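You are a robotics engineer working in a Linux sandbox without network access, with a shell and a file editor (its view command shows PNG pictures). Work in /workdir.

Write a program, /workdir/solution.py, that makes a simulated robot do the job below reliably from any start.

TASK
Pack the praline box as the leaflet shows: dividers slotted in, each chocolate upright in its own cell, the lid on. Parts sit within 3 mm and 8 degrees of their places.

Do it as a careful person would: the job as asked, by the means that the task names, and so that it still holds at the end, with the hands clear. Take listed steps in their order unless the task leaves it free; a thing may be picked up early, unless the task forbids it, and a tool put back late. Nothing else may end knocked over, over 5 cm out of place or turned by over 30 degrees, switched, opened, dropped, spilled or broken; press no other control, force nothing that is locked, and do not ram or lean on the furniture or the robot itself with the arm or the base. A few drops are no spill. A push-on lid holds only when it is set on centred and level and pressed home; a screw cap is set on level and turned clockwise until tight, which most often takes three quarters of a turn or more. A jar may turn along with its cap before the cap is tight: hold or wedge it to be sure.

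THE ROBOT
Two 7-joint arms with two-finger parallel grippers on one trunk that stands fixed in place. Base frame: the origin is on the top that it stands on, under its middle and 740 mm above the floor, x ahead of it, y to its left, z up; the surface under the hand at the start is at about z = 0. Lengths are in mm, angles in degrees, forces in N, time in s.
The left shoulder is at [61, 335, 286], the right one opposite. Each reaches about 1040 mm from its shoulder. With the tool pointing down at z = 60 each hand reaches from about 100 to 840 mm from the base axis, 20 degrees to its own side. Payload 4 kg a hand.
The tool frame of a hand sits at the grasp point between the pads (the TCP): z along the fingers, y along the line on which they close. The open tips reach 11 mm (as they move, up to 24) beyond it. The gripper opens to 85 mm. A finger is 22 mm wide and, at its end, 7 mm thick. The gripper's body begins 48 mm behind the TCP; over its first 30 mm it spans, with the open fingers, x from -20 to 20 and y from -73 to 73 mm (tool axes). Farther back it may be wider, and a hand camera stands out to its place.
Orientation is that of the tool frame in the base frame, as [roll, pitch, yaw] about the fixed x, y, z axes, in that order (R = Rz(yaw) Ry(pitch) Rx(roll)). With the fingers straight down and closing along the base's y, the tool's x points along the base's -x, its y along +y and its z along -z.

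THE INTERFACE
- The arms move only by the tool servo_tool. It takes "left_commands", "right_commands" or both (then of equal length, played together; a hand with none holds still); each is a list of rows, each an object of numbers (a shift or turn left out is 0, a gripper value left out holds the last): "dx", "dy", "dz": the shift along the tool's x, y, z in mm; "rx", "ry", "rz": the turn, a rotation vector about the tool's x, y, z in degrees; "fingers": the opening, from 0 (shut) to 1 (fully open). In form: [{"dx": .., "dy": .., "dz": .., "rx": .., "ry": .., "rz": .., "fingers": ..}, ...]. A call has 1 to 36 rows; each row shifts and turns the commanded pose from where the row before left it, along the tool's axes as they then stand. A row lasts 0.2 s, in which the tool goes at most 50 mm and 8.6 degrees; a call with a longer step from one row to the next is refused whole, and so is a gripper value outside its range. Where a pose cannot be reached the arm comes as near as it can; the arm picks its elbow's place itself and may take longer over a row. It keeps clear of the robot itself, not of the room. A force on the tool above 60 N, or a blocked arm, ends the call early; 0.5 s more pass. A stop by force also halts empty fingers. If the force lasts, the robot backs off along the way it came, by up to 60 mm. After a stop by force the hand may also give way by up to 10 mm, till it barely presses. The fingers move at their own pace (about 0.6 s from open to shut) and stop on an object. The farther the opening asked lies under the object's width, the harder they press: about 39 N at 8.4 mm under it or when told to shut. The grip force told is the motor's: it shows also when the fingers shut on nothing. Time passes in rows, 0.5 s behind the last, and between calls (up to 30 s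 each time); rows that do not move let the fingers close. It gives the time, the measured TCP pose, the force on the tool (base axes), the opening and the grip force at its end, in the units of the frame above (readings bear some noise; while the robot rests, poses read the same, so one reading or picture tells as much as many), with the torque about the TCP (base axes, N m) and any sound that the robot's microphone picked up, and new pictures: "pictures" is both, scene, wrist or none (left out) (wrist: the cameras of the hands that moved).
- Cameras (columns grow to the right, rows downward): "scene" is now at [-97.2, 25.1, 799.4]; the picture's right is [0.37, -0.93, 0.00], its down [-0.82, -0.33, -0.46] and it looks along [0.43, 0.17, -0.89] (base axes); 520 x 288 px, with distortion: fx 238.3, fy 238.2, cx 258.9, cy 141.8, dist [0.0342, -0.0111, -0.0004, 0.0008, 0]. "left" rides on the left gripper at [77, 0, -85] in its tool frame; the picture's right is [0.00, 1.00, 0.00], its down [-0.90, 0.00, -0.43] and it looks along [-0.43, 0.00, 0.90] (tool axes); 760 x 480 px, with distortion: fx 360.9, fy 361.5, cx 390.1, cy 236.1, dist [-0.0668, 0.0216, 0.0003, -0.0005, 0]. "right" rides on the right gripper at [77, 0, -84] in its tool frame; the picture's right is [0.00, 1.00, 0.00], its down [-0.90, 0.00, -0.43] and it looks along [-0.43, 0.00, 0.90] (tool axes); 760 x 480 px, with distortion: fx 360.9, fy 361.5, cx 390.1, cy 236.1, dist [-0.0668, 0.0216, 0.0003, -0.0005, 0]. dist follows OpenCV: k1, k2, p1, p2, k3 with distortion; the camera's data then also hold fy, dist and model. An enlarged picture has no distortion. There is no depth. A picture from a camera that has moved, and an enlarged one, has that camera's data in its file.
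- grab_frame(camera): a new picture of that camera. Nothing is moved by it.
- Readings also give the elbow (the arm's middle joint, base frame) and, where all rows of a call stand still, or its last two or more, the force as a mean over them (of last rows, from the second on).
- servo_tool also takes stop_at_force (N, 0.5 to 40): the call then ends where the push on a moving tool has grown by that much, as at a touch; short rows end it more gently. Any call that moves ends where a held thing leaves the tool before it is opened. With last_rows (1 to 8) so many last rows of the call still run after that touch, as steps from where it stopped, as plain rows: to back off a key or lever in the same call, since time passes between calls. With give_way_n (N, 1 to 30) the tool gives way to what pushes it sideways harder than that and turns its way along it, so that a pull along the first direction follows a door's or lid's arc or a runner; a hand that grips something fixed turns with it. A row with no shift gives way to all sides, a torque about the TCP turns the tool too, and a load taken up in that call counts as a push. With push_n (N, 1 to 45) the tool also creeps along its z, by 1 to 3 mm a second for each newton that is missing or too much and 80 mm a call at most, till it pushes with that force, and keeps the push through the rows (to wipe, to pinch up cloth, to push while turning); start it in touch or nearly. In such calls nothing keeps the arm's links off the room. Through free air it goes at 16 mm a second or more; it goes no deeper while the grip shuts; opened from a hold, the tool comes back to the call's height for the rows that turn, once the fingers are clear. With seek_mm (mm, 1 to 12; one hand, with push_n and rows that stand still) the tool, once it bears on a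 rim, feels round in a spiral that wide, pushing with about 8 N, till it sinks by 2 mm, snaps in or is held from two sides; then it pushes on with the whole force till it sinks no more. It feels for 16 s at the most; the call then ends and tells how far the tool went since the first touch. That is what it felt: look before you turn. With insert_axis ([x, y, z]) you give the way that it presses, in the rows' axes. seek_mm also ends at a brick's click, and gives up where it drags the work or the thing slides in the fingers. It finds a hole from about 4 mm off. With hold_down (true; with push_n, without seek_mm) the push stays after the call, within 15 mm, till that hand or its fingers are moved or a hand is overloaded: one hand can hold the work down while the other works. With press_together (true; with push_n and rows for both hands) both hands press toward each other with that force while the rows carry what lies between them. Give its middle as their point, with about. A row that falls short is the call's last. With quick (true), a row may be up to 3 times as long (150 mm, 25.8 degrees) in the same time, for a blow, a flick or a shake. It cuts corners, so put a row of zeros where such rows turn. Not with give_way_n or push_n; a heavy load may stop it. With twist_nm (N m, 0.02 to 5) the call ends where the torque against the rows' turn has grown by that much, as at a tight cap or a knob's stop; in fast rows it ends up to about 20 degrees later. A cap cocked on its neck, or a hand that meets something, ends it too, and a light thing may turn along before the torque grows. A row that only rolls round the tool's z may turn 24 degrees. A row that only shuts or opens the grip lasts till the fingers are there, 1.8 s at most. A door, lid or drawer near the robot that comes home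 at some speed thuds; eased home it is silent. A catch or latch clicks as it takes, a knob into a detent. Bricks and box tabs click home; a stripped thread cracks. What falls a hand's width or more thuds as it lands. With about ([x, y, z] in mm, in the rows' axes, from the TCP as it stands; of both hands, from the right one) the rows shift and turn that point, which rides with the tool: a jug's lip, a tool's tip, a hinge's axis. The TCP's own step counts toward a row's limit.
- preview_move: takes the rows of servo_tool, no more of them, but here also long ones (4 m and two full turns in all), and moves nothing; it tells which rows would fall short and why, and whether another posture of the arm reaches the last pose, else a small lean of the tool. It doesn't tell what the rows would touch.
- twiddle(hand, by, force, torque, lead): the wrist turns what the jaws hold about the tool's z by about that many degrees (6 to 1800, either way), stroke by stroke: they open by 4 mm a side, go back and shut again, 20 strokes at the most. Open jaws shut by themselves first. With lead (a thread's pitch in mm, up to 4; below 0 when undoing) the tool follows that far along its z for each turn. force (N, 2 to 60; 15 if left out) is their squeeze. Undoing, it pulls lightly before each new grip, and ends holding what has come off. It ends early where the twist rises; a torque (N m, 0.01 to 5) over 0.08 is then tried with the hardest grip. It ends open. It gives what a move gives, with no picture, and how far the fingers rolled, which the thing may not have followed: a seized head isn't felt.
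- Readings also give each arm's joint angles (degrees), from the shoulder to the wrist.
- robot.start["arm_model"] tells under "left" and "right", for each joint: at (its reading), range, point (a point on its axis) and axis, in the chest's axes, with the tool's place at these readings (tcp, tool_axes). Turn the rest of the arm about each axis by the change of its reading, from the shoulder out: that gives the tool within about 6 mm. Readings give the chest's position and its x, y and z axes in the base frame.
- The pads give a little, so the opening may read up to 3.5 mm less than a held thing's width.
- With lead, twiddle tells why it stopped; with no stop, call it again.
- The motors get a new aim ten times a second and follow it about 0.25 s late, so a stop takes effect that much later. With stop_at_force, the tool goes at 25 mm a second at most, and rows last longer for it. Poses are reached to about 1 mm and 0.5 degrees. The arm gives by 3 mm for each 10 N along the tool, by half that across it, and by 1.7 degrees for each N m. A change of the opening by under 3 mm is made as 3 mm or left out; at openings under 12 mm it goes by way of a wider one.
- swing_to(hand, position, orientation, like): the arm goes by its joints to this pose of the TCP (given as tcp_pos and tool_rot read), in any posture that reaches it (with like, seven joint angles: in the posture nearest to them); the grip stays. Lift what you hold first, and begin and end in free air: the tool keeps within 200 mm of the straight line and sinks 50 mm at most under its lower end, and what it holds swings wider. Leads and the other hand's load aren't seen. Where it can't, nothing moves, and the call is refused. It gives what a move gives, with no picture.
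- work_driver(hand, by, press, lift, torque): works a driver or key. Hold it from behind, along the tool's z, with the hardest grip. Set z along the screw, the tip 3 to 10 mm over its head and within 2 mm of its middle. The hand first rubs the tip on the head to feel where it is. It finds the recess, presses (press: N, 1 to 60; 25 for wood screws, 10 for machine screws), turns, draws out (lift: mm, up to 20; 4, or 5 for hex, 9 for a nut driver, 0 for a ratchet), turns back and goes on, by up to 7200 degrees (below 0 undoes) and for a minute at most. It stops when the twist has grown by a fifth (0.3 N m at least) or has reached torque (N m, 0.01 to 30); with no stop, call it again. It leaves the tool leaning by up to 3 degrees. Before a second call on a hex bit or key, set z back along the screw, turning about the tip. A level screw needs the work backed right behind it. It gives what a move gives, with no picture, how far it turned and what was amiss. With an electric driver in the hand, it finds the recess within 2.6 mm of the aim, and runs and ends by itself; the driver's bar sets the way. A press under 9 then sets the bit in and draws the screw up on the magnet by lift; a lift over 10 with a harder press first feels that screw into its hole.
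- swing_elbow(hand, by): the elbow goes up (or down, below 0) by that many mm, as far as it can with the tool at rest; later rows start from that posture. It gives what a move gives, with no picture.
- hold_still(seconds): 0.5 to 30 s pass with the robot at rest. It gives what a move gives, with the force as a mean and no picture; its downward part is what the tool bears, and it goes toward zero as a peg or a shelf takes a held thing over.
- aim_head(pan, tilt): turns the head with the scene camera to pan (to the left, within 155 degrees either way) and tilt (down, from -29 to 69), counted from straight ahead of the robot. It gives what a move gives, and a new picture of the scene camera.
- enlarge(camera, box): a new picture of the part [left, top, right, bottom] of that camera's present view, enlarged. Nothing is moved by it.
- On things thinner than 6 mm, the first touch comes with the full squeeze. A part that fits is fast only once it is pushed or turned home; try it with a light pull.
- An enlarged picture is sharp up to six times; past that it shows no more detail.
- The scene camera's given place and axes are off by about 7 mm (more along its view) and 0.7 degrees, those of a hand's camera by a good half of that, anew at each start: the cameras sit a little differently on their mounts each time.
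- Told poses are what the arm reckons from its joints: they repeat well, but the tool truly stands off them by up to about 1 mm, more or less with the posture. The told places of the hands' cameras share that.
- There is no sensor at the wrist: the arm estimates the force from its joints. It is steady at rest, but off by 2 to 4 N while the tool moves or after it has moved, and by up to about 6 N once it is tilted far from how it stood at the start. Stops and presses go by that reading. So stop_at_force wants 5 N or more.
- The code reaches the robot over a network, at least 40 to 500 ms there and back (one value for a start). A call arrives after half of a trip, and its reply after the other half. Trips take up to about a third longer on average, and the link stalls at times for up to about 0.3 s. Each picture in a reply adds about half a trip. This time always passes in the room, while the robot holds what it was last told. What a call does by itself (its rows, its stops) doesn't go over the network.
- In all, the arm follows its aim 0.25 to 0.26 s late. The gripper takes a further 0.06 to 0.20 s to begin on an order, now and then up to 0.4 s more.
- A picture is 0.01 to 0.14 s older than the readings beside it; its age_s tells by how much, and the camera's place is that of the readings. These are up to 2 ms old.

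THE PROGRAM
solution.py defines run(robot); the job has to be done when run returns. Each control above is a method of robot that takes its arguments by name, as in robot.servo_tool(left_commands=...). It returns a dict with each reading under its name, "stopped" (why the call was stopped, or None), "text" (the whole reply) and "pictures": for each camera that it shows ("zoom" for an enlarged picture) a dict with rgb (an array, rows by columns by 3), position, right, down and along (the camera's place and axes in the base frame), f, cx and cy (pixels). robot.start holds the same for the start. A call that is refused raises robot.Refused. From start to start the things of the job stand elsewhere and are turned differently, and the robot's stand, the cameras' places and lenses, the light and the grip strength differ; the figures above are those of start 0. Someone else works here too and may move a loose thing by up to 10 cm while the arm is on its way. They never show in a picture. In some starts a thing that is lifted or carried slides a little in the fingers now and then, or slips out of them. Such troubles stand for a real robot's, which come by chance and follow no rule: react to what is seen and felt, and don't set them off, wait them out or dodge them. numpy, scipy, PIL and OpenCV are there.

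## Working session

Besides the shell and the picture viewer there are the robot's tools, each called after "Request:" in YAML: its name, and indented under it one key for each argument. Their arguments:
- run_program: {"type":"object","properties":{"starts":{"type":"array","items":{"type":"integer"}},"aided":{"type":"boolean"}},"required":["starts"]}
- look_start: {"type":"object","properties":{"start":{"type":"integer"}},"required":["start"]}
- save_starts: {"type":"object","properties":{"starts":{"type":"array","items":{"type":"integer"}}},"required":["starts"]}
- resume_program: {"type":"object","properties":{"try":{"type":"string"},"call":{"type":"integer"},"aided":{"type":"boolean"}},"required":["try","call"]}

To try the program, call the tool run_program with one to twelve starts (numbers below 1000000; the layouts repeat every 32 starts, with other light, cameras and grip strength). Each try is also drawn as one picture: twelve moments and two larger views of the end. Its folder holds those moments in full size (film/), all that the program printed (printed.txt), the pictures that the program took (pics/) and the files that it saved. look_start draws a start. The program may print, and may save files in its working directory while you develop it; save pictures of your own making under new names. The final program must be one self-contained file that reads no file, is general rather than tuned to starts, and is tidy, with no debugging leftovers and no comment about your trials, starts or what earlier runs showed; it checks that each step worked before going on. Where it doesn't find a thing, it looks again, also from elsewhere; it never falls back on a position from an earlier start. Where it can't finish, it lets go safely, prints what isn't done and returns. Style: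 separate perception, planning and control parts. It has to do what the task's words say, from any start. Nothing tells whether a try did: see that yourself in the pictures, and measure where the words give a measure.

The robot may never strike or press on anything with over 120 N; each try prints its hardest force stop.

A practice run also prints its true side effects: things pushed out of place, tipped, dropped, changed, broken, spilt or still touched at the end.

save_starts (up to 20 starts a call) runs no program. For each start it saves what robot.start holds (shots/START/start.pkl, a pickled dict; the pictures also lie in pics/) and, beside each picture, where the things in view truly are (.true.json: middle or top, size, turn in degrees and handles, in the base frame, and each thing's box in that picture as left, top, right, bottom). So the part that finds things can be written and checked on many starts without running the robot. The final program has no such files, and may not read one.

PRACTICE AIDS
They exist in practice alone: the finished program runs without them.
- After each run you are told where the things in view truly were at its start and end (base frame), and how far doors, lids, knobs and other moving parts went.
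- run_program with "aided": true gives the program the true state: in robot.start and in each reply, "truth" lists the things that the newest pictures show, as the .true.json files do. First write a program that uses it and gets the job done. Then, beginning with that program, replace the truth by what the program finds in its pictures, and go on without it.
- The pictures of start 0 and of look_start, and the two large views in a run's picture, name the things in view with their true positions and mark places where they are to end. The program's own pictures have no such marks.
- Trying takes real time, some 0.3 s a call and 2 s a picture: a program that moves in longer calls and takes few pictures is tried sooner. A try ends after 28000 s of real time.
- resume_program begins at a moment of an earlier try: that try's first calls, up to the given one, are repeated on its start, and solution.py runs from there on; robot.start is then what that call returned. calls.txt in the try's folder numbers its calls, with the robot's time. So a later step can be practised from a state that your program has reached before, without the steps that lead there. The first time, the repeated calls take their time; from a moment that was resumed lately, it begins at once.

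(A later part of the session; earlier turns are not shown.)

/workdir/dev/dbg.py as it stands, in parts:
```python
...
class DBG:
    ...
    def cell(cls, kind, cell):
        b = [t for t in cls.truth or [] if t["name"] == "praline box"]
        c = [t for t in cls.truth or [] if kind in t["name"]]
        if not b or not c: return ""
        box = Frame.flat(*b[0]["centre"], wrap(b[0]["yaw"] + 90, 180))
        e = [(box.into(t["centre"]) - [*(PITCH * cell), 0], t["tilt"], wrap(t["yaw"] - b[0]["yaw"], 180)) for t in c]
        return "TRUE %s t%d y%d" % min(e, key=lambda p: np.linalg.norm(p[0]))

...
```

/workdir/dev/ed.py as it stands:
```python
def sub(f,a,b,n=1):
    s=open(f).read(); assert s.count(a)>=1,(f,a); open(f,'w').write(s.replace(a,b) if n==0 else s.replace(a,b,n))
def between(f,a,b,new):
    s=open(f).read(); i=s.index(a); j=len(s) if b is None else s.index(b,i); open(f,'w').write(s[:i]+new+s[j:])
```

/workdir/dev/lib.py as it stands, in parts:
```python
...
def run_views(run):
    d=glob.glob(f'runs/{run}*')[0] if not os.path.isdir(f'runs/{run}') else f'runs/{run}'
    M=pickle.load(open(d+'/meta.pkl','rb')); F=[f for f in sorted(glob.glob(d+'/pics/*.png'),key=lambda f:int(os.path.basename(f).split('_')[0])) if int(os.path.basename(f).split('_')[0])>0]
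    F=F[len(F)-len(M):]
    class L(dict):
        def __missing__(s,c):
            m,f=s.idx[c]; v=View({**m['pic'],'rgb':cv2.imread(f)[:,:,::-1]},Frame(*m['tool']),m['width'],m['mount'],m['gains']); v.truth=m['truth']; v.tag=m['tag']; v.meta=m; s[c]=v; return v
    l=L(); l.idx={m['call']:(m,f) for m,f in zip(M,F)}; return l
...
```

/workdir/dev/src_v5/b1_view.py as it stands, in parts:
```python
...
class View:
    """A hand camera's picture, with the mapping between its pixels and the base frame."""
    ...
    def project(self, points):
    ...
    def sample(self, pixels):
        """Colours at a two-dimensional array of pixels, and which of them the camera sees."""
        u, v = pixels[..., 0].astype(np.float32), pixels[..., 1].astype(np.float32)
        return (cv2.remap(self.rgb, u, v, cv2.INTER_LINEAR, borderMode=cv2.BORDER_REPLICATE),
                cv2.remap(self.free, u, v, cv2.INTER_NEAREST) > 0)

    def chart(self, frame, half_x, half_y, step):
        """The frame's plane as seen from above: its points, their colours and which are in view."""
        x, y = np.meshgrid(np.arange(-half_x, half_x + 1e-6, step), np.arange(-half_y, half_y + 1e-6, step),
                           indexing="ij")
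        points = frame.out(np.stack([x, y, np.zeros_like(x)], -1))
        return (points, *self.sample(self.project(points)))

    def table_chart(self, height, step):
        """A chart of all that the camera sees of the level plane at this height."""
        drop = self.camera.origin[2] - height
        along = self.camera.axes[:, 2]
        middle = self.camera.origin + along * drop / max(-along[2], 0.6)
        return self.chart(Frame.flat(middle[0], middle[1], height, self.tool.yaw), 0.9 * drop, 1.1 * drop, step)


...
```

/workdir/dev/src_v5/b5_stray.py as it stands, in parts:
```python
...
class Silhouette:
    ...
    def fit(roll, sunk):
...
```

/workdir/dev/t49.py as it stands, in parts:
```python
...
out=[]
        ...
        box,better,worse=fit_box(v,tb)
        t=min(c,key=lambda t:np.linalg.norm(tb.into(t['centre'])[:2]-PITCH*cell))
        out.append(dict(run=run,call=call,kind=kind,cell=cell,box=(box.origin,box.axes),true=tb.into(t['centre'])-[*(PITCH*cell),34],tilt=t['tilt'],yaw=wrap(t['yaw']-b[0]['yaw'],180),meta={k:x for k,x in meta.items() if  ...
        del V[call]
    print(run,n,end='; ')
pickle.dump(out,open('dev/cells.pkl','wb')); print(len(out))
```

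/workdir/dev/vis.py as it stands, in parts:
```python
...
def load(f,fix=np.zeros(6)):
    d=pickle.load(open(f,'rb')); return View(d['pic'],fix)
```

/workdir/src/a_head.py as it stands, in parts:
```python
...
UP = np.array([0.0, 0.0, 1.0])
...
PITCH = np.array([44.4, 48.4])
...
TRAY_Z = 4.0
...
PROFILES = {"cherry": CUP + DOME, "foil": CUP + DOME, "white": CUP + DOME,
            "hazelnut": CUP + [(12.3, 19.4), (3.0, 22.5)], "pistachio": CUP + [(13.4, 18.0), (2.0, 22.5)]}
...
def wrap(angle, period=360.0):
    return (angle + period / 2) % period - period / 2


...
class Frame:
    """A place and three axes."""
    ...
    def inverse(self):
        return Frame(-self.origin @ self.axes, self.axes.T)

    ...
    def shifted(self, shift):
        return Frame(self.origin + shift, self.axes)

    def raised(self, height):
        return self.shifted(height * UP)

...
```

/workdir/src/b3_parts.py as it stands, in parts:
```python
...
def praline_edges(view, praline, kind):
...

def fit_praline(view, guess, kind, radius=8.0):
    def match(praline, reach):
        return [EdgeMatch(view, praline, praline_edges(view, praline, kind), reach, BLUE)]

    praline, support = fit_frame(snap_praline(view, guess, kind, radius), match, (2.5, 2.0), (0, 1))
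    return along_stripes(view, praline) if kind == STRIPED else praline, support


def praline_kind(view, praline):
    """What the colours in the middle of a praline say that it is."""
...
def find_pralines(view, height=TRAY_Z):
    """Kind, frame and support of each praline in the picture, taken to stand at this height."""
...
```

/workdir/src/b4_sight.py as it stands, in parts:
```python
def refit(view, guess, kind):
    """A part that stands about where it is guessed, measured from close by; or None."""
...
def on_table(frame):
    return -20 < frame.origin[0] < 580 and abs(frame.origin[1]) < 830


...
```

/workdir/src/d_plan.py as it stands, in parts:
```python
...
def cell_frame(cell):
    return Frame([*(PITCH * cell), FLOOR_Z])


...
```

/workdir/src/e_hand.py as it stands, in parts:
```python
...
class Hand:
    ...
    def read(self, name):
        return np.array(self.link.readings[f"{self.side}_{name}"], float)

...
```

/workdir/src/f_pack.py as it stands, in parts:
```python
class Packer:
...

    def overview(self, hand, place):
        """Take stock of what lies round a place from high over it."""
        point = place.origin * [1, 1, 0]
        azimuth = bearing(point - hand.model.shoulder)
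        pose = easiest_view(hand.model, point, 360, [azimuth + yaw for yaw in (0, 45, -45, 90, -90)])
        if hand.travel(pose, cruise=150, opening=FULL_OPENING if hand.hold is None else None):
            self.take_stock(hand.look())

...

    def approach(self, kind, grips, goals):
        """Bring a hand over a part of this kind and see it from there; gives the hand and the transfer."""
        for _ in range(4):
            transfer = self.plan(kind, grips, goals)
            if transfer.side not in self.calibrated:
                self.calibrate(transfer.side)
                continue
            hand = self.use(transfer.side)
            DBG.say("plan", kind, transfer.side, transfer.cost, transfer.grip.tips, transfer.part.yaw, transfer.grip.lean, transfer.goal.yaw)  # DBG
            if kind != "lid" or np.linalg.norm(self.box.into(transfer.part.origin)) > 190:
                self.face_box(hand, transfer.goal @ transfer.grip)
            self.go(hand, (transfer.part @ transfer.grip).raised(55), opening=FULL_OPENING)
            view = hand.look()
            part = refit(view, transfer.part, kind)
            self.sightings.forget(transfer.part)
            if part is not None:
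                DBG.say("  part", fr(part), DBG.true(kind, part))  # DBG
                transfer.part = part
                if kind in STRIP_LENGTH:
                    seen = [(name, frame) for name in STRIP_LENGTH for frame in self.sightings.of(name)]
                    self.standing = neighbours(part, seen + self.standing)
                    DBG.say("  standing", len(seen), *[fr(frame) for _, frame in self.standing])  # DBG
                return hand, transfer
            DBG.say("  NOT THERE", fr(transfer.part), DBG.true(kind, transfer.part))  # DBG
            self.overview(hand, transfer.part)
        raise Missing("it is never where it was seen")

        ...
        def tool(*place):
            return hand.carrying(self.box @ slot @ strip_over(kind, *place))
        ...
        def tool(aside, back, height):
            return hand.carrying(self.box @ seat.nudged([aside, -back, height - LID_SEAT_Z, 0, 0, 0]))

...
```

```bash
cd /workdir && cat > dev/t50.py <<'EOF'
exec(open('dev/lib.py').read())
C=pickle.load(open('dev/cells.pkl','rb'))
def cview(c,dim=None):
    m=c['meta']; rgb=cv2.imread(c['pic'])[:,:,::-1]
    if dim: rgb=np.clip(rgb*dim+np.random.default_rng(1).normal(0,1.5,rgb.shape),0,255)
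    return View({**m['pic'],'rgb':rgb},Frame(*m['tool']),m['width'],m['mount'],m['gains'])
def evaluate(fit,dim=None,show=True):
    R=[]
    for c in C:
        if c['tilt']>5: continue
        v=cview(c,dim); g=Frame(*c['box'])@cell_frame(c['cell'])
        p,s=fit(v,g,c['kind'],9.0); e=(g.inverse()@p).origin[:2]-c['true'][:2]
        R.append((np.linalg.norm(e),s,*e,praline_kind(v,p)==c['kind'],c))
    E=np.array([r[:5] for r in R],float)
    print('n',len(E),'err pct 50/90/99/100',np.percentile(E[:,0],[50,90,99,100]).round(2),'>2.5:',(E[:,0]>2.5).sum(),'support pct 0/1/10/50',np.percentile(E[:,1],[0,1,10,50]).round(2),'kind ok',E[:,4].mean().round(3))
    if show:
        for lo,hi in ((0,.5),(.5,.6),(.6,.7),(.7,.8),(.8,.9),(.9,1.1)):
            e=E[(E[:,1]>=lo)&(E[:,1]<hi)]
            if len(e): print(' ',lo,hi,len(e),np.percentile(e[:,0],[50,90,100]).round(2))
        print([(r[5]['run'],r[5]['call'],r[5]['kind'],round(r[0],1),round(r[1],2)) for r in R if r[0]>2 and r[5]['run']!='056_start213'])
    return R
if __name__=='__main__':
    evaluate(fit_praline); evaluate(fit_praline,0.5)
EOF
python3 dev/t50.py
```

```text
n 619 err pct 50/90/99/100 [  0.59   1.73 118.59 138.33] >2.5: 57 support pct 0/1/10/50 [0.   0.01 0.44 0.85] kind ok 0.935
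  0 0.5 84 [ 11.55 107.18 138.33]
  0.5 0.6 27 [0.99 1.55 1.62]
  0.6 0.7 39 [0.69 0.99 1.9 ]
  0.7 0.8 70 [0.48 1.08 1.98]
  0.8 0.9 154 [0.54 0.88 1.3 ]
  0.9 1.1 245 [0.53 0.88 1.28]
[('023_start100', 174, 'hazelnut', np.float64(107.9), np.float64(0.23)), ('023_start100', 202, 'pistachio', np.float64(98.0), np.float64(0.21)), ('023_start100', 250, 'white', np.float64(132.5), np.float64(0.17)), ('023_start100', 266, 'white', np.float64(12.8), np.float64(0.0)), ('023_start100', 280, 'cherry', np.float64(119.1), np.float64(0.12)), ('023_start111', 162, 'hazelnut', np.float64(104.8), np.float64(0.25)), ('023_start111', 177, 'hazelnut', np.float64(17.2), np.float64(0.0)), ('023_start111', 198, 'pistachio', np.float64(95.6), np.float64(0.21)), ('023_start111', 297, 'white', np.float64(116.8), np.float64(0.07)), ('023_start111', 311, 'white', np.float64(11.9), np.float64(0.1)), ('023_start111', 327, 'cherry', np.float64(134.3), np.float64(0.0)), ('023_start111', 359, 'cherry', np.float64(3.3), np.float64(0.44)), ('023_start111', 511, 'white', np.float64(6.5), np.float64(0.31)), ('023_start111', 524, 'white', np.float64(5.6), np.float64(0.42)), ('023_start111', 536, 'white', np.float64(12.0), np.float64(0.0)), ('026_start146', 163, 'hazelnut', np.float64(93.8), np.float64(0.17)), ('026_start146', 216, 'pistachio', np.float64(96.9), np.float64(0.19)), ('026_start146', 245, 'white', np.float64(133.8), np.float64(0.14)), ('026_start146', 259, 'white', np.float64(11.9), np.float64(0.0)), ('026_start146', 273, 'cherry', np.float64(119.0), np.float64(0.06)), ('026_start146', 383, 'white', np.float64(11.9), np.float64(0.0)), ('026_start146', 387, 'cherry', np.float64(3.2), np.float64(0.31)), ('026_start147', 173, 'hazelnut', np.float64(105.6), np.float64(0.23)), ('026_start147', 204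, 'pistachio', np.float64(98.5), np.float64(0.1)), ('026_start147', 250, 'white', np.float64(135.7), np.float64(0.2)), ('026_start147', 265, 'white', np.float64(10.0), np.float64(0.0)), ('026_start147', 288, 'cherry', np.float64(138.3), np.float64(0.12)), ('026_start147', 305, 'cherry', np.float64(3.7), np.float64(0.44)), ('026_start147', 386, 'pistachio', np.float64(10.4), np.float64(0.39)), ('026_start159', 612, 'white', np.float64(10.4), np.float64(0.38))]
n 619 err pct 50/90/99/100 [  0.6    1.92 117.68 139.31] >2.5: 60 support pct 0/1/10/50 [0.   0.   0.27 0.69] kind ok 0.851
  0 0.5 176 [  0.92  15.32 139.31]
  0.5 0.6 65 [0.62 1.12 5.43]
  0.6 0.7 76 [0.6  0.97 1.95]
  0.7 0.8 96 [0.51 0.87 1.33]
  0.8 0.9 120 [0.49 0.92 1.25]
  0.9 1.1 86 [0.57 0.95 1.17]
[('023_start100', 174, 'hazelnut', np.float64(105.6), np.float64(0.1)), ('023_start100', 202, 'pistachio', np.float64(98.0), np.float64(0.17)), ('023_start100', 250, 'white', np.float64(135.6), np.float64(0.19)), ('023_start100', 266, 'white', np.float64(12.8), np.float64(0.0)), ('023_start100', 280, 'cherry', np.float64(118.0), np.float64(0.08)), ('023_start111', 162, 'hazelnut', np.float64(104.6), np.float64(0.21)), ('023_start111', 177, 'hazelnut', np.float64(15.4), np.float64(0.0)), ('023_start111', 198, 'pistachio', np.float64(95.4), np.float64(0.1)), ('023_start111', 297, 'white', np.float64(116.2), np.float64(0.0)), ('023_start111', 311, 'white', np.float64(13.8), np.float64(0.0)), ('023_start111', 327, 'cherry', np.float64(134.3), np.float64(0.0)), ('023_start111', 359, 'cherry', np.float64(3.2), np.float64(0.35)), ('023_start111', 511, 'white', np.float64(6.5), np.float64(0.16)), ('023_start111', 524, 'white', np.float64(5.7), np.float64(0.26)), ('023_start111', 536, 'white', np.float64(12.0), np.float64(0.0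)), ('026_start146', 163, 'hazelnut', np.float64(96.4), np.float64(0.08)), ('026_start146', 216, 'pistachio', np.float64(96.9), np.float64(0.21)), ('026_start146', 245, 'white', np.float64(133.7), np.float64(0.0)), ('026_start146', 259, 'white', np.float64(11.9), np.float64(0.0)), ('026_start146', 273, 'cherry', np.float64(119.9), np.float64(0.04)), ('026_start146', 287, 'cherry', np.float64(2.9), np.float64(0.27)), ('026_start146', 383, 'white', np.float64(11.9), np.float64(0.0)), ('026_start146', 387, 'cherry', np.float64(2.6), np.float64(0.25)), ('026_start147', 173, 'hazelnut', np.float64(105.6), np.float64(0.23)), ('026_start147', 204, 'pistachio', np.float64(97.5), np.float64(0.04)), ('026_start147', 250, 'white', np.float64(135.8), np.float64(0.23)), ('026_start147', 265, 'white', np.float64(10.0), np.float64(0.0)), ('026_start147', 288, 'cherry', np.float64(139.3), np.float64(0.12)), ('026_start147', 305, 'cherry', np.float64(5.4), np.float64(0.5)), ('026_start147', 386, 'pistachio', np.float64(10.4), np.float64(0.37)), ('026_start147', 477, 'cherry', np.float64(2.0), np.float64(0.52)), ('026_start159', 612, 'white', np.float64(10.4), np.float64(0.19))]
```

```bash
cd /workdir && python3 - <<'EOF'
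s=open('dev/t49.py').read()
s=s.replace("        t=min(c,","        if np.linalg.norm(v.project(tb.out([*(PITCH*cell),33]))-[390,165])>np.linalg.norm(v.project(tb.out([*(-PITCH*cell),33]))-[390,165]): cell=(-cell[0],-cell[1])\n        t=min(c,")
s=s.replace("print(run,n,end='; ')","pass")
open('dev/t49.py','w').write(s)
s=open('dev/t50.py').read()
s=s.replace("round(r[0],1),round(r[1],2))","round(float(r[0]),1),round(float(r[1]),2))")
open('dev/t50.py','w').write(s)
EOF
python3 dev/t49.py && python3 dev/t50.py
```

```text
632
n 619 err pct 50/90/99/100 [ 0.55  1.04 13.86 15.48] >2.5: 28 support pct 0/1/10/50 [0.25 0.33 0.56 0.88] kind ok 0.989
  0 0.5 50 [ 9.63 14.25 15.48]
  0.5 0.6 19 [0.39 1.04 1.41]
  0.6 0.7 32 [0.63 0.85 1.1 ]
  0.7 0.8 82 [0.43 1.03 1.21]
  0.8 0.9 174 [0.52 0.89 1.3 ]
  0.9 1.1 262 [0.54 0.89 1.41]
[('026_start159', 612, 'white', 10.4, 0.38)]
n 619 err pct 50/90/99/100 [ 0.56  1.03 14.19 15.4 ] >2.5: 30 support pct 0/1/10/50 [0.02 0.1  0.31 0.73] kind ok 0.905
  0 0.5 140 [ 0.65 12.83 15.4 ]
  0.5 0.6 54 [0.58 0.92 1.56]
  0.6 0.7 87 [0.57 0.81 1.11]
  0.7 0.8 117 [0.49 0.85 1.33]
  0.8 0.9 132 [0.5  0.93 1.44]
  0.9 1.1 89 [0.57 0.94 1.17]
[('026_start159', 612, 'white', 10.4, 0.19)]
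```

```bash
cd /workdir && cat > dev/t51.py <<'EOF'
__name__='x'
exec(open('dev/t50.py').read())
import sys
def make(depth,cap_clip,weight):
    def snap(view, guess, kind, radius):
        edges = praline_edges(view, guess, kind)
        pixels = view.project(guess.out(edges.points))
        outward = view.project(guess.out(edges.points + edges.outward)) - pixels
        normals = outward / np.linalg.norm(outward, axis=1, keepdims=True)
        steps = np.linspace(-radius, radius, 33)
        shifts = np.array([(x, y, 0.0) for x in steps for y in steps])
        middle = guess.out(11 * UP)
        moved = pixels + (view.project(middle + shifts) - view.project(middle))[:, None]
        cap, rim, floor = (np.log(view.sample(moved + way)[0] + 8) for way in (-depth * outward, -0.8 * normals, 1.6 * normals))
        contrast = np.clip((floor - rim)[..., 2], 0, 0.3) + weight * np.clip(np.abs(cap - floor).max(axis=2), 0, cap_clip)
        return guess.shifted(shifts[np.argmax(np.sum(contrast * view.sample(moved)[1], axis=1))])
    return snap
for args in ((3,0.3,1),(3,0.3,0.5),(3,0.5,0.6),(2.5,0.3,1),(4,0.3,1)):
    snap_praline=make(*args); print(args)
    for dim in (None,0.5): evaluate(fit_praline,dim,False)
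EOF
python3 dev/t51.py
```

```text
(3, 0.3, 1)
n 619 err pct 50/90/99/100 [0.54 0.93 1.28 1.45] >2.5: 0 support pct 0/1/10/50 [0.33 0.4  0.56 0.88] kind ok 1.0
n 619 err pct 50/90/99/100 [0.54 0.93 1.27 1.67] >2.5: 0 support pct 0/1/10/50 [0.   0.04 0.27 0.73] kind ok 0.947
(3, 0.3, 0.5)
n 619 err pct 50/90/99/100 [0.54 0.93 1.29 9.73] >2.5: 1 support pct 0/1/10/50 [0.33 0.4  0.56 0.88] kind ok 1.0
n 619 err pct 50/90/99/100 [0.54 0.95 1.38 9.78] >2.5: 2 support pct 0/1/10/50 [0.   0.04 0.27 0.73] kind ok 0.943
(3, 0.5, 0.6)
n 619 err pct 50/90/99/100 [0.54 0.93 1.28 1.45] >2.5: 0 support pct 0/1/10/50 [0.33 0.4  0.56 0.88] kind ok 1.0
n 619 err pct 50/90/99/100 [0.54 0.94 1.32 1.67] >2.5: 0 support pct 0/1/10/50 [0.   0.04 0.27 0.73] kind ok 0.947
(2.5, 0.3, 1)
n 619 err pct 50/90/99/100 [0.54 0.93 1.28 1.45] >2.5: 0 support pct 0/1/10/50 [0.33 0.4  0.56 0.88] kind ok 1.0
n 619 err pct 50/90/99/100 [0.54 0.93 1.27 1.67] >2.5: 0 support pct 0/1/10/50 [0.   0.04 0.27 0.73] kind ok 0.947
(4, 0.3, 1)
n 619 err pct 50/90/99/100 [0.54 0.93 1.28 1.45] >2.5: 0 support pct 0/1/10/50 [0.33 0.4  0.56 0.88] kind ok 1.0
n 619 err pct 50/90/99/100 [0.54 0.94 1.32 8.7 ] >2.5: 1 support pct 0/1/10/50 [0.   0.04 0.27 0.73] kind ok 0.945
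```

```bash
cd /workdir && cp -r src dev/src_v6 && python3 - <<'EOF'
exec(open('dev/ed.py').read())
between('b3_parts.py','def snap_praline','def along_stripes','''def snap_praline(view, guess, kind, radius):
    """The place near the guess where the cup's dark rim and the cap's colour stand out most from the ground."""
    edges = praline_edges(view, guess, kind)
    pixels = view.project(guess.out(edges.points))
    outward = view.project(guess.out(edges.points + edges.outward)) - pixels
    normals = outward / np.linalg.norm(outward, axis=1, keepdims=True)
    steps = np.linspace(-radius, radius, 33)
    shifts = np.array([(x, y, 0.0) for x in steps for y in steps])
    middle = guess.out(11 * UP)
    moved = pixels + (view.project(middle + shifts) - view.project(middle))[:, None]
    cap, rim, ground = (np.log(view.sample(moved + way)[0] + 8) for way in (-3 * outward, -0.8 * normals, 1.6 * normals))
    contrast = np.clip((ground - rim)[..., 2], 0, 0.3) + np.clip(np.abs(cap - ground).max(axis=2), 0, 0.3)
    return guess.shifted(shifts[np.argmax(np.sum(contrast * view.sample(moved)[1], axis=1))])


''')
EOF
cat dev/ed.py; grep -n "def snap_praline" -A17 src/b3_parts.py; grep -ln "find_pralines" dev/t*.py
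```

```text
def sub(f,a,b,n=1):
    s=open(f).read(); assert s.count(a)>=1,(f,a); open(f,'w').write(s.replace(a,b) if n==0 else s.replace(a,b,n))
def between(f,a,b,new):
    s=open(f).read(); i=s.index(a); j=len(s) if b is None else s.index(b,i); open(f,'w').write(s[:i]+new+s[j:])
206:def snap_praline(view, guess, kind, radius):
207-    """The place near the guess where the picture darkens most across the whole outline."""
208-    edges = praline_edges(view, guess, kind)
209-    pixels = view.project(guess.out(edges.points))
210-    normals = view.project(guess.out(edges.points + 0.5 * edges.outward)) - pixels
211-    normals /= np.linalg.norm(normals, axis=1, keepdims=True)
212-    steps = np.linspace(-radius, radius, 33)
213-    shifts = np.array([(x, y, 0.0) for x in steps for y in steps])
214-    middle = guess.out(11 * UP)
215-    moved = pixels + (view.project(middle + shifts) - view.project(middle))[:, None]
216-    (inner, seen), (outer, _) = view.sample(moved - 0.8 * normals), view.sample(moved + 1.6 * normals)
217-    contrast = np.clip(np.log((outer[..., 2] + 8) / (inner[..., 2] + 8)), 0, 0.3) * seen
218-    return guess.shifted(shifts[np.argmax(contrast.sum(axis=1))])
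219-
220-
221-def along_stripes(view, truffle):
222-    """A truffle's frame, turned the short way till its x runs along the stripes on its cap."""
223-    x, y = np.meshgrid(*[np.arange(-10, 10.1, 0.25)] * 2, indexing="ij")
dev/t8.pyTraceback (most recent call last):
  File "<stdin>", line 2, in <module>
  File "<string>", line 4, in between
FileNotFoundError: [Errno 2] No such file or directory: 'b3_parts.py'
```

```bash
cd /workdir && python3 - <<'EOF'
exec(open('dev/ed.py').read())
between('src/b3_parts.py','def snap_praline','def along_stripes','''def snap_praline(view, guess, kind, radius):
    """The place near the guess where the cup's dark rim and the cap's colour stand out most from the ground."""
    edges = praline_edges(view, guess, kind)
    pixels = view.project(guess.out(edges.points))
    outward = view.project(guess.out(edges.points + edges.outward)) - pixels
    normals = outward / np.linalg.norm(outward, axis=1, keepdims=True)
    steps = np.linspace(-radius, radius, 33)
    shifts = np.array([(x, y, 0.0) for x in steps for y in steps])
    middle = guess.out(11 * UP)
    moved = pixels + (view.project(middle + shifts) - view.project(middle))[:, None]
    cap, rim, ground = (np.log(view.sample(moved + way)[0] + 8) for way in (-3 * outward, -0.8 * normals, 1.6 * normals))
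    contrast = np.clip((ground - rim)[..., 2], 0, 0.3) + np.clip(np.abs(cap - ground).max(axis=2), 0, 0.3)
    return guess.shifted(shifts[np.argmax(np.sum(contrast * view.sample(moved)[1], axis=1))])


''')
EOF
cat dev/t8.py; cat dev/ds.py; cat src/b4_sight.py; nproc
```

```text
exec(open('dev/lib.py').read())
import time,collections
E=collections.defaultdict(list); t0=time.time()
for st in STARTS:
    for i,v in enumerate(views(st)):
        if v.tag=='calib' and i%3: continue
        def near(name,f):
            c=[t for t in v.truth if name in t['name']]
            if not c: return None
            t=min(c,key=lambda t:np.linalg.norm(t['centre'][:2]-f.origin[:2])); return np.r_[f.origin[:2]-t['centre'][:2],wrap(f.yaw-t['yaw'],180)]
        R=[]
        b=find_box(v)
        if b: R.append(('praline box',b.nudged([0,0,0,0,0,90]),1))
        b=find_lid(v)
        if b: R.append(('lid',b.nudged([0,0,0,0,0,90]),1))
        R+=find_strips(v); R+=find_pralines(v)
        for k,f,s in R:
            e=near(k,f)
            if e is None and k=='praline box': continue
            if e is None or np.linalg.norm(e[:2])>8 or (k in('praline box','lid','long','short') and abs(e[2])>4): print('BAD',st,i,v.tag,k,f.origin,e,round(s,2))
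            else: E[k,v.tag=='survey'].append(np.r_[e,s])
        for t in v.truth:
            k=[k for k in ('praline box','lid','long','short',*PROFILES) if k in t['name']]
            if not k: continue
            k=k[0]; f=Frame.flat(*t['centre'],t['yaw']); h=np.array(t['size'])/2
            if v.sample(v.project(f.out([[a*h[0],b*h[1],0] for a in(-1,0,1) for b in (-1,0,1)]))[None])[1].all() and not any(kk==k and np.linalg.norm(g.origin[:2]-f.origin[:2])<8 for kk,g,_ in R): print('miss',st,i,v.tag,k,v.project(f.origin).round())
for k in sorted(E): e=np.array(E[k]); print(k,len(e),'rms',np.sqrt((e[:,:3]**2).mean(0)),'max',abs(e[:,:2]).max().round(1),'s',np.percentile(e[:,3],[0,10,50,100]))
print(time.time()-t0)
import pickle,glob,numpy as np,cv2
np.set_printoptions(suppress=True,precision=2,linewidth=200)
def dataset(st):
    return pickle.load(open(glob.glob(f'runs/013_start{st}/data.pkl')[0],'rb'))
STARTS=[1,2,9,16,25,27]
def sheet(ims,cols,scale,out='v/a.png'):
    ims=[cv2.resize(np.ascontiguousarray(np.clip(i,0,255).astype(np.uint8)),None,fx=scale,fy=scale,interpolation=cv2.INTER_AREA if scale<1 else cv2.INTER_LINEAR) for i in ims]
    ims=[i if i.ndim==3 else np.dstack([i]*3) for i in ims]
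    h=max(i.shape[0] for i in ims); w=max(i.shape[1] for i in ims); rows=-(-len(ims)//cols)
    S=np.zeros((rows*h,cols*w,3),np.uint8)
    for k,i in enumerate(ims): S[k//cols*h:k//cols*h+i.shape[0],k%cols*w:k%cols*w+i.shape[1]]=i
    cv2.imwrite(out,S[:,:,::-1])
def refit(view, guess, kind):
    """A part that stands about where it is guessed, measured from close by; or None."""
    if kind in STRIP_LENGTH:
        return fit_standing_strip(view, guess, kind)
    if kind == "lid":
        lid, support = fit_loose_lid(view, guess)
        return lid if support > 0.6 else None
    praline, support = fit_praline(view, guess, kind, 12.0)
    praline = min(turns([praline], PRALINE_TURN), key=lambda turned: turned.gap(guess)[1])
    return praline if support > 0.5 and praline_kind(view, praline) == kind else None


class Sightings:
    """The loose parts as last seen: kind, frame and how steeply the camera looked at them."""

    def __init__(self):
        self.parts = []

    def of(self, kind):
        return [frame for name, frame, _ in self.parts if name == kind]

    def forget(self, frame, within=14):
        self.parts = [part for part in self.parts if np.linalg.norm(part[1].origin - frame.origin) > within]

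    def update(self, view, box):
        def steepness(frame):
            sight = view.camera.origin - frame.origin
            return sight[2] / np.linalg.norm(sight)

        def in_plain_view(kind, frame):
            reach = 20 if kind in PROFILES else 85
            points = frame.out([[reach * x, (reach if kind == "lid" else 20) * y, 18] for x in (-1, 0, 1) for y in (-1, 1)])
            return steepness(frame) > 0.85 and view.sample(view.project(points)[None])[1].all()

        lid = find_lid(view)
        seen = [(kind, frame) for kind, frame, _ in find_strips(view) + find_pralines(view)]
        seen = [(kind, frame) for kind, frame in seen if steepness(frame) > 0.7 and on_table(frame)
                and not any(covers(square, frame) for square in (box, lid) if square is not None)]
        seen += [("lid", lid)] if lid is not None else []
        kept = [part for part in self.parts if not in_plain_view(*part[:2])]
        for kind, frame in seen:
            same = [part for part in kept if part[0] == kind and np.linalg.norm(part[1].origin - frame.origin) < 18]
            if all(steepness(frame) > steep - 0.05 for _, _, steep in same):
                kept = [part for part in kept if part not in same] + [(kind, frame, steepness(frame))]
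        self.parts = kept


def on_table(frame):
    return -20 < frame.origin[0] < 580 and abs(frame.origin[1]) < 830


def covers(square, frame):
    """Whether a frame lies within the box or the lid."""
    return bool(np.all(np.abs(square.into(frame.origin)[:2]) < LID_HALF + 3))


2
```

```bash
cd /workdir && cat > dev/t52.py <<'EOF'
exec(open('dev/lib.py').read())
import collections
new=snap_praline
s=open('dev/src_v6/b3_parts.py').read(); exec(s[s.index('def snap_praline'):s.index('def along_stripes')]); old=snap_praline
runs=[r.split('/')[1] for r in sorted(glob.glob('runs/0[2-5]*/meta.pkl'))]
S={n:collections.Counter() for n in ('old','new')}; E={n:[] for n in S}; F={n:[] for n in S}
rng=np.random.default_rng(0); used=0
for run in runs:
    try: V=run_views(run)
    except Exception: continue
    idx=[(c,m) for c,(m,f) in V.idx.items() if m['truth']]
    if len(idx)<30: continue
    used+=1
    far=[c for c,m in idx if m['tag'] in ('search','overview') and any(k in t['name'] for t in m['truth'] for k in PROFILES)][:3]
    close=[c for c,m in idx if m['tag']=='approach' and any(k in t['name'] and np.linalg.norm(np.array(t['centre'][:2])-m['tool'][0][:2])<45 and t['centre'][2]<20 for t in m['truth'] for k in PROFILES)][:9]
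    for c in far+close:
        v=V[c]
        T=[(k,np.array(t['centre'],float)) for t in v.truth for k in PROFILES if k in t['name']]
        off=rng.uniform(-6,6,2)
        for name,snap_praline in (('old',old),('new',new)):
            if c in far:
                found=find_pralines(v)
                found=[x for x in found if (v.camera.origin-x[1].origin)[2]/np.linalg.norm(v.camera.origin-x[1].origin)>0.7 and on_table(x[1])]
                for k,f,s in found:
                    d=min([np.linalg.norm(p[:2]-f.origin[:2]) for kk,p in T if kk==k],default=99)
                    if d<12: S[name]['hit']+=1
                    elif min(np.linalg.norm(p[:2]-f.origin[:2]) for kk,p in T)<25 and min((np.linalg.norm(p[:2]-f.origin[:2]),p[2]) for kk,p in T)[1]>20: S[name]['inbox']+=1
                    else: S[name]['false']+=1; F[name].append((run,c,k,f.origin[:2].round().tolist(),round(float(s),2)))
            else:
                k,p=min(T,key=lambda t:np.linalg.norm(t[1][:2]-v.tool.origin[:2]))
                r=refit(v,Frame([*(p[:2]+off),TRAY_Z]),k)
                if r is None: S[name]['refit none']+=1; F[name].append((run,c,k,'none'))
                else: E[name].append(np.linalg.norm(r.origin[:2]-p[:2]))
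        del V[c]
print(used)
for n in S: print(n,dict(S[n]),len(E[n]),np.percentile(E[n],[50,90,99,100]),F[n][:30])
EOF
time python3 dev/t52.py
```

```text
100
old {'hit': 1692, 'false': 35} 234 [1.28 2.02 2.79 3.21] [('020_start15', 337, 'hazelnut', [350.0, -229.0], 0.48), ('023_start102', 14, 'white', [279.0, -536.0], 0.65), ('023_start105', 46, 'foil', [344.0, -611.0], 0.51), ('025_start117', 8, 'white', [257.0, -288.0], 0.58), ('025_start117', 11, 'hazelnut', [411.0, -285.0], 0.54), ('025_start118', 9, 'hazelnut', [267.0, -100.0], 0.56), ('025_start120', 8, 'hazelnut', [521.0, 178.0], 0.48), ('025_start120', 8, 'white', [261.0, 72.0], 0.5), ('025_start120', 11, 'hazelnut', [521.0, 178.0], 0.48), ('026_start130', 9, 'foil', [386.0, -615.0], 0.58), ('026_start145', 8, 'white', [258.0, 156.0], 0.48), ('026_start145', 14, 'white', [135.0, -132.0], 0.58), ('029_start154', 9, 'white', [545.0, 6.0], 0.47), ('029_start158', 8, 'hazelnut', [529.0, 217.0], 0.46), ('031_start151', 9, 'white', [254.0, 25.0], 0.46), ('031_start160', 9, 'white', [250.0, 166.0], 0.46), ('031_start169', 9, 'white', [249.0, -231.0], 0.46), ('031_start169', 58, 'foil', [304.0, 11.0], 0.48), ('031_start169', 58, 'foil', [290.0, 134.0], 0.48), ('036_start166', 11, 'hazelnut', [407.0, -286.0], 0.46), ('036_start169', 52, 'foil', [289.0, 134.0], 0.46), ('037_start169', 51, 'foil', [290.0, 134.0], 0.56), ('037_start169', 94, 'foil', [312.0, -70.0], 0.48), ('037_start169', 94, 'white', [391.0, -307.0], 0.51), ('037_start169', 94, 'foil', [299.0, 55.0], 0.48), ('038_start160', 12, 'white', [251.0, 165.0], 0.46), ('039_start160', 9, 'white', [250.0, 166.0], 0.46), ('039_start169', 9, 'white', [249.0, -231.0], 0.48), ('039_start169', 58, 'foil', [290.0, 133.0], 0.46), ('039_start169', 58, 'foil', [304.0, 10.0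], 0.52)]
new {'hit': 1674, 'false': 56} 234 [1.29 2.1  2.96 7.38] [('023_start102', 14, 'white', [279.0, -536.0], 0.62), ('025_start114', 12, 'hazelnut', [402.0, 100.0], 0.48), ('025_start116', 14, 'hazelnut', [340.0, -132.0], 0.64), ('025_start117', 8, 'white', [257.0, -288.0], 0.6), ('025_start120', 8, 'white', [261.0, 72.0], 0.5), ('025_start120', 11, 'hazelnut', [521.0, 178.0], 0.48), ('025_start121', 9, 'white', [244.0, -228.0], 0.46), ('026_start129', 12, 'white', [178.0, -111.0], 0.56), ('026_start130', 9, 'foil', [385.0, -617.0], 0.55), ('026_start130', 9, 'white', [262.0, -141.0], 0.46), ('026_start144', 12, 'white', [262.0, -290.0], 0.5), ('026_start145', 8, 'hazelnut', [289.0, -58.0], 0.69), ('026_start145', 8, 'white', [207.0, -134.0], 0.75), ('026_start145', 8, 'white', [258.0, 156.0], 0.48), ('026_start145', 11, 'hazelnut', [289.0, -58.0], 0.67), ('026_start145', 11, 'white', [207.0, -135.0], 0.77), ('026_start145', 14, 'white', [204.0, -135.0], 0.62), ('026_start145', 14, 'white', [134.0, -133.0], 0.58), ('028_start152', 9, 'white', [296.0, -319.0], 0.73), ('028_start152', 14, 'white', [217.0, -318.0], 0.58), ('029_start152', 9, 'white', [296.0, -319.0], 0.73), ('029_start152', 12, 'hazelnut', [273.0, -101.0], 0.48), ('029_start152', 14, 'white', [218.0, -318.0], 0.69), ('029_start154', 12, 'white', [544.0, 6.0], 0.46), ('029_start157', 9, 'white', [253.0, 148.0], 0.48), ('029_start158', 8, 'hazelnut', [529.0, 217.0], 0.46), ('031_start160', 9, 'white', [250.0, 166.0], 0.48), ('031_start169', 9, 'white', [249.0, -231.0], 0.46), ('031_start169', 58, 'foil', [304.0, 11.0], 0.52), ('031_start169', 58, 'foil', [290.0, 135.0], 0.54)]
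real	3m29.269s
user	3m24.536s
sys	0m4.794s
```

```bash
cd /workdir && python3 - <<'EOF'
exec(open('dev/ed.py').read())
f='src/b3_parts.py'
sub(f,'''def snap_praline(view, guess, kind, radius):
    """The place near the guess where the cup's dark rim and the cap's colour stand out most from the ground."""''',
'''def snap_praline(view, guess, kind, radius, shaded=False):
    """The place near the guess where the cup's dark rim stands out most from the ground; in shade, the cap too."""''')
sub(f,"+ np.clip(np.abs(cap - ground).max(axis=2), 0, 0.3)","+ shaded * np.clip(np.abs(cap - ground).max(axis=2), 0, 0.3)")
sub(f,"def fit_praline(view, guess, kind, radius=8.0):","def fit_praline(view, guess, kind, radius, shaded=False):")
sub(f,"snap_praline(view, guess, kind, radius), match","snap_praline(view, guess, kind, radius, shaded), match")
EOF
grep -n "fit_praline" src/*.py
cat > dev/t53.py <<'EOF'
__name__='x'
exec(open('dev/t50.py').read())
import collections
L=[]
for c in C[::3]:
    v=cview(c); g=Frame(*c['box'])@cell_frame(c['cell'])
    _,col,seen=v.chart(g.raised(15),20,20,0.5); L.append((np.median(col.mean(2)),np.percentile(col.max(2),90),c['kind']))
for k in PROFILES: print(k,np.percentile([l[0] for l in L if l[2]==k],[0,10,50,100]),np.percentile([l[1] for l in L if l[2]==k],[0,10,50,100]))
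def plain(v,g,k,r): return fit_praline(v,g,k,r,True)
def bright(target):
    def f(v,g,k,r):
        _,col,seen=v.chart(g.raised(15),20,20,0.5)
        v.rgb*=np.clip(target/np.percentile(col.max(2),90),1,3)
        return fit_praline(v,g,k,r,True)
    return f
for name,f in (('plain',plain),('b150',bright(150)),('b190',bright(190))):
    for dim in (None,0.7,0.5):
        print(name,dim,end=' '); R=evaluate(f,dim,False)
        print('     rejected',collections.Counter(r[5]['kind'] for r in R if not r[4] and r[1]<=0.7))
EOF
python3 dev/t53.py
```

```text
src/b3_parts.py:232:def fit_praline(view, guess, kind, radius, shaded=False):
src/b3_parts.py:285:            praline, support = fit_praline(view, praline, kind, 3.0)
src/b4_sight.py:8:    praline, support = fit_praline(view, guess, kind, 12.0)
src/f_pack.py:438:            praline, support = fit_praline(view, self.box @ middle, kind, 9.0)
cherry [36.02 41.67 53.08 71.15] [ 97.06 106.78 133.72 180.14]
foil [ 47.89  57.97  78.65 101.19] [120.6  135.44 151.74 191.46]
white [ 42.41  46.65  89.51 148.71] [139.97 149.29 173.72 237.66]
hazelnut [30.8  37.44 53.79 72.75] [ 58.66  64.17  96.73 131.19]
pistachio [ 40.96  45.03  63.07 116.23] [104.8  121.57 153.44 218.19]
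plain None n 619 err pct 50/90/99/100 [0.54 0.93 1.28 1.45] >2.5: 0 support pct 0/1/10/50 [0.33 0.4  0.56 0.88] kind ok 1.0
     rejected Counter()
plain 0.7 n 619 err pct 50/90/99/100 [0.55 0.93 1.3  1.44] >2.5: 0 support pct 0/1/10/50 [0.15 0.25 0.46 0.83] kind ok 1.0
     rejected Counter()
plain 0.5 n 619 err pct 50/90/99/100 [0.54 0.93 1.27 1.67] >2.5: 0 support pct 0/1/10/50 [0.   0.04 0.27 0.73] kind ok 0.947
     rejected Counter({'white': 17, 'hazelnut': 15})
b150 None n 619 err pct 50/90/99/100 [0.54 0.93 1.28 1.45] >2.5: 0 support pct 0/1/10/50 [0.33 0.4  0.56 0.9 ] kind ok 1.0
     rejected Counter()
b150 0.7 n 619 err pct 50/90/99/100 [0.54 0.94 1.3  1.47] >2.5: 0 support pct 0/1/10/50 [0.33 0.38 0.56 0.9 ] kind ok 1.0
     rejected Counter()
b150 0.5 n 619 err pct 50/90/99/100 [0.54 0.95 1.3  1.48] >2.5: 0 support pct 0/1/10/50 [0.35 0.4  0.56 0.9 ] kind ok 1.0
     rejected Counter()
b190 None n 619 err pct 50/90/99/100 [0.54 0.93 1.28 1.44] >2.5: 0 support pct 0/1/10/50 [0.38 0.44 0.6  0.92] kind ok 1.0
     rejected Counter()
b190 0.7 n 619 err pct 50/90/99/100 [0.53 0.94 1.26 1.47] >2.5: 0 support pct 0/1/10/50 [0.38 0.44 0.58 0.92] kind ok 1.0
     rejected Counter()
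b190 0.5 n 619 err pct 50/90/99/100 [ 0.54  0.94  1.3  10.55] >2.5: 1 support pct 0/1/10/50 [0.4  0.44 0.58 0.92] kind ok 1.0
     rejected Counter()
```

```bash
cd /workdir && grep -n "shaded" src/*.py && python3 - <<'EOF'
exec(open('dev/ed.py').read())
sub('src/b1_view.py','''    def table_chart(self, height, step):''','''    def expose_for(self, frame):
        """Brighten the picture as far as the spot round this frame lies in shade."""
        brightest = np.percentile(self.chart(frame, 20, 20, 0.5)[1].max(axis=2), 90)
        self.rgb *= np.clip(150 / max(brightest, 1.0), 1, 3)

    def table_chart(self, height, step):''')
sub('src/f_pack.py','''            praline, support = fit_praline(view, self.box @ middle, kind, 9.0)
''','''            view.expose_for((self.box @ middle).raised(15))
            praline, support = fit_praline(view, self.box @ middle, kind, 9.0, shaded=True)
''')
EOF
cat > dev/t54.py <<'EOF'
__name__='x'
exec(open('dev/t50.py').read())
def f(v,g,k,r):
    v.expose_for(g.raised(15)); assert v.rgb.dtype==np.float32
    return fit_praline(v,g,k,r,True)
R=evaluate(f,None,False)
w=[wrap((Frame(*r[5]['box']).inverse()@f(cview(r[5]),Frame(*r[5]['box'])@cell_frame(r[5]['cell']),'white',9.0)[0]).yaw-r[5]['yaw'],180) for r in R if r[5]['kind']=='white' and r[5]['run']>'05']
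print(len(w),np.percentile(np.abs(w),[50,90,100]))
EOF
python3 dev/t54.py && python3 build.py
```

```text
src/b3_parts.py:206:def snap_praline(view, guess, kind, radius, shaded=False):
src/b3_parts.py:217:    contrast = np.clip((ground - rim)[..., 2], 0, 0.3) + shaded * np.clip(np.abs(cap - ground).max(axis=2), 0, 0.3)
src/b3_parts.py:232:def fit_praline(view, guess, kind, radius, shaded=False):
src/b3_parts.py:236:    praline, support = fit_frame(snap_praline(view, guess, kind, radius, shaded), match, (2.5, 2.0), (0, 1))
n 619 err pct 50/90/99/100 [0.54 0.93 1.28 1.45] >2.5: 0 support pct 0/1/10/50 [0.33 0.4  0.56 0.9 ] kind ok 1.0
94 [0.35 0.76 1.13]
2222 lines
```

Request:
run_program:
  starts: [213,159]
  aided: true

```text
start 213: the program ran to its end; ended at 1037 s after 526 calls; force stops 0; side effects: none; picture: runs/057_start213/film.png
truly, at the start (base frame, mm): long divider strip middle [143.0, 130.0, 22.0], turned -93.0 degrees; long divider strip middle [176.0, 129.0, 22.0], turned -93.0 degrees; short divider strip middle [209.0, 128.0, 22.0], turned -93.0 degrees; short divider strip middle [241.0, 126.0, 22.0], turned -93.0 degrees; ribboned lid middle [344.0, 122.0, 38.0], turned -93.0 degrees; cherry bonbon middle [245.0, -454.0, 16.0], turned -93.0 degrees; pistachio praline middle [238.0, -614.0, 16.0], turned -53.0 degrees; white truffle middle [242.0, -534.0, 16.0], turned -13.0 degrees; hazelnut praline middle [322.0, -538.0, 16.0], turned 27.0 degrees; foil bonbon middle [318.0, -618.0, 16.0], turned 67.0 degrees; hazelnut praline middle [325.0, -458.0, 16.0], turned 107.0 degrees; white truffle middle [172.0, -531.0, 16.0], turned 147.0 degrees; pistachio praline middle [168.0, -611.0, 16.0], turned -173.0 degrees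; cherry bonbon middle [175.0, -451.0, 16.0], turned -133.0 degrees; praline leaflet middle [563.0, -192.0, 133.0], turned -93.0 degrees; praline tray middle [262.0, -535.0, 6.0], turned -93.0 degrees
truly, at the end (base frame, mm): ribboned lid middle [326.0, -215.0, 52.0], turned 90.0 degrees; praline tray middle [262.0, -535.0, 6.0], turned -93.0 degrees; fountain parts board middle [120.0, 940.0, 10.0], turned -90.0 degrees
The box is packed.

start 159: the program ran to its end; ended at 851 s after 554 calls; force stops 0; side effects: none; picture: runs/057_start159/film.png
truly, at the start (base frame, mm): long divider strip middle [152.0, 134.0, 22.0], turned -88.0 degrees; long divider strip middle [185.0, 135.0, 22.0], turned -88.0 degrees; short divider strip middle [218.0, 136.0, 22.0], turned -88.0 degrees; short divider strip middle [251.0, 137.0, 22.0], turned -88.0 degrees; ribboned lid middle [354.0, 140.0, 38.0], turned -88.0 degrees; cherry bonbon middle [204.0, -456.0, 16.0], turned -87.0 degrees; pistachio praline middle [211.0, -616.0, 16.0], turned -47.0 degrees; white truffle middle [208.0, -536.0, 16.0], turned -7.0 degrees; hazelnut praline middle [288.0, -532.0, 16.0], turned 33.0 degrees; foil bonbon middle [291.0, -612.0, 16.0], turned 73.0 degrees; hazelnut praline middle [284.0, -452.0, 16.0], turned 113.0 degrees; white truffle middle [138.0, -539.0, 16.0], turned 153.0 degrees; pistachio praline middle [142.0, -619.0, 16.0], turned -167.0 degrees; cherry bonbon middle [134.0, -460.0, 16.0], turned -127.0 degrees; praline leaflet middle [585.0, -183.0, 133.0], turned -89.0 degrees; praline box middle [325.0, -215.0, 34.0], turned -90.0 degrees
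truly, at the end (base frame, mm): ribboned lid middle [326.0, -214.0, 52.0], turned 90.0 degrees; praline tray middle [228.0, -535.0, 6.0], turned -87.0 degrees; fountain parts board middle [120.0, 940.0, 10.0], turned -90.0 degrees
cherry praline: the fingers closed on nothing
The box is packed.
```

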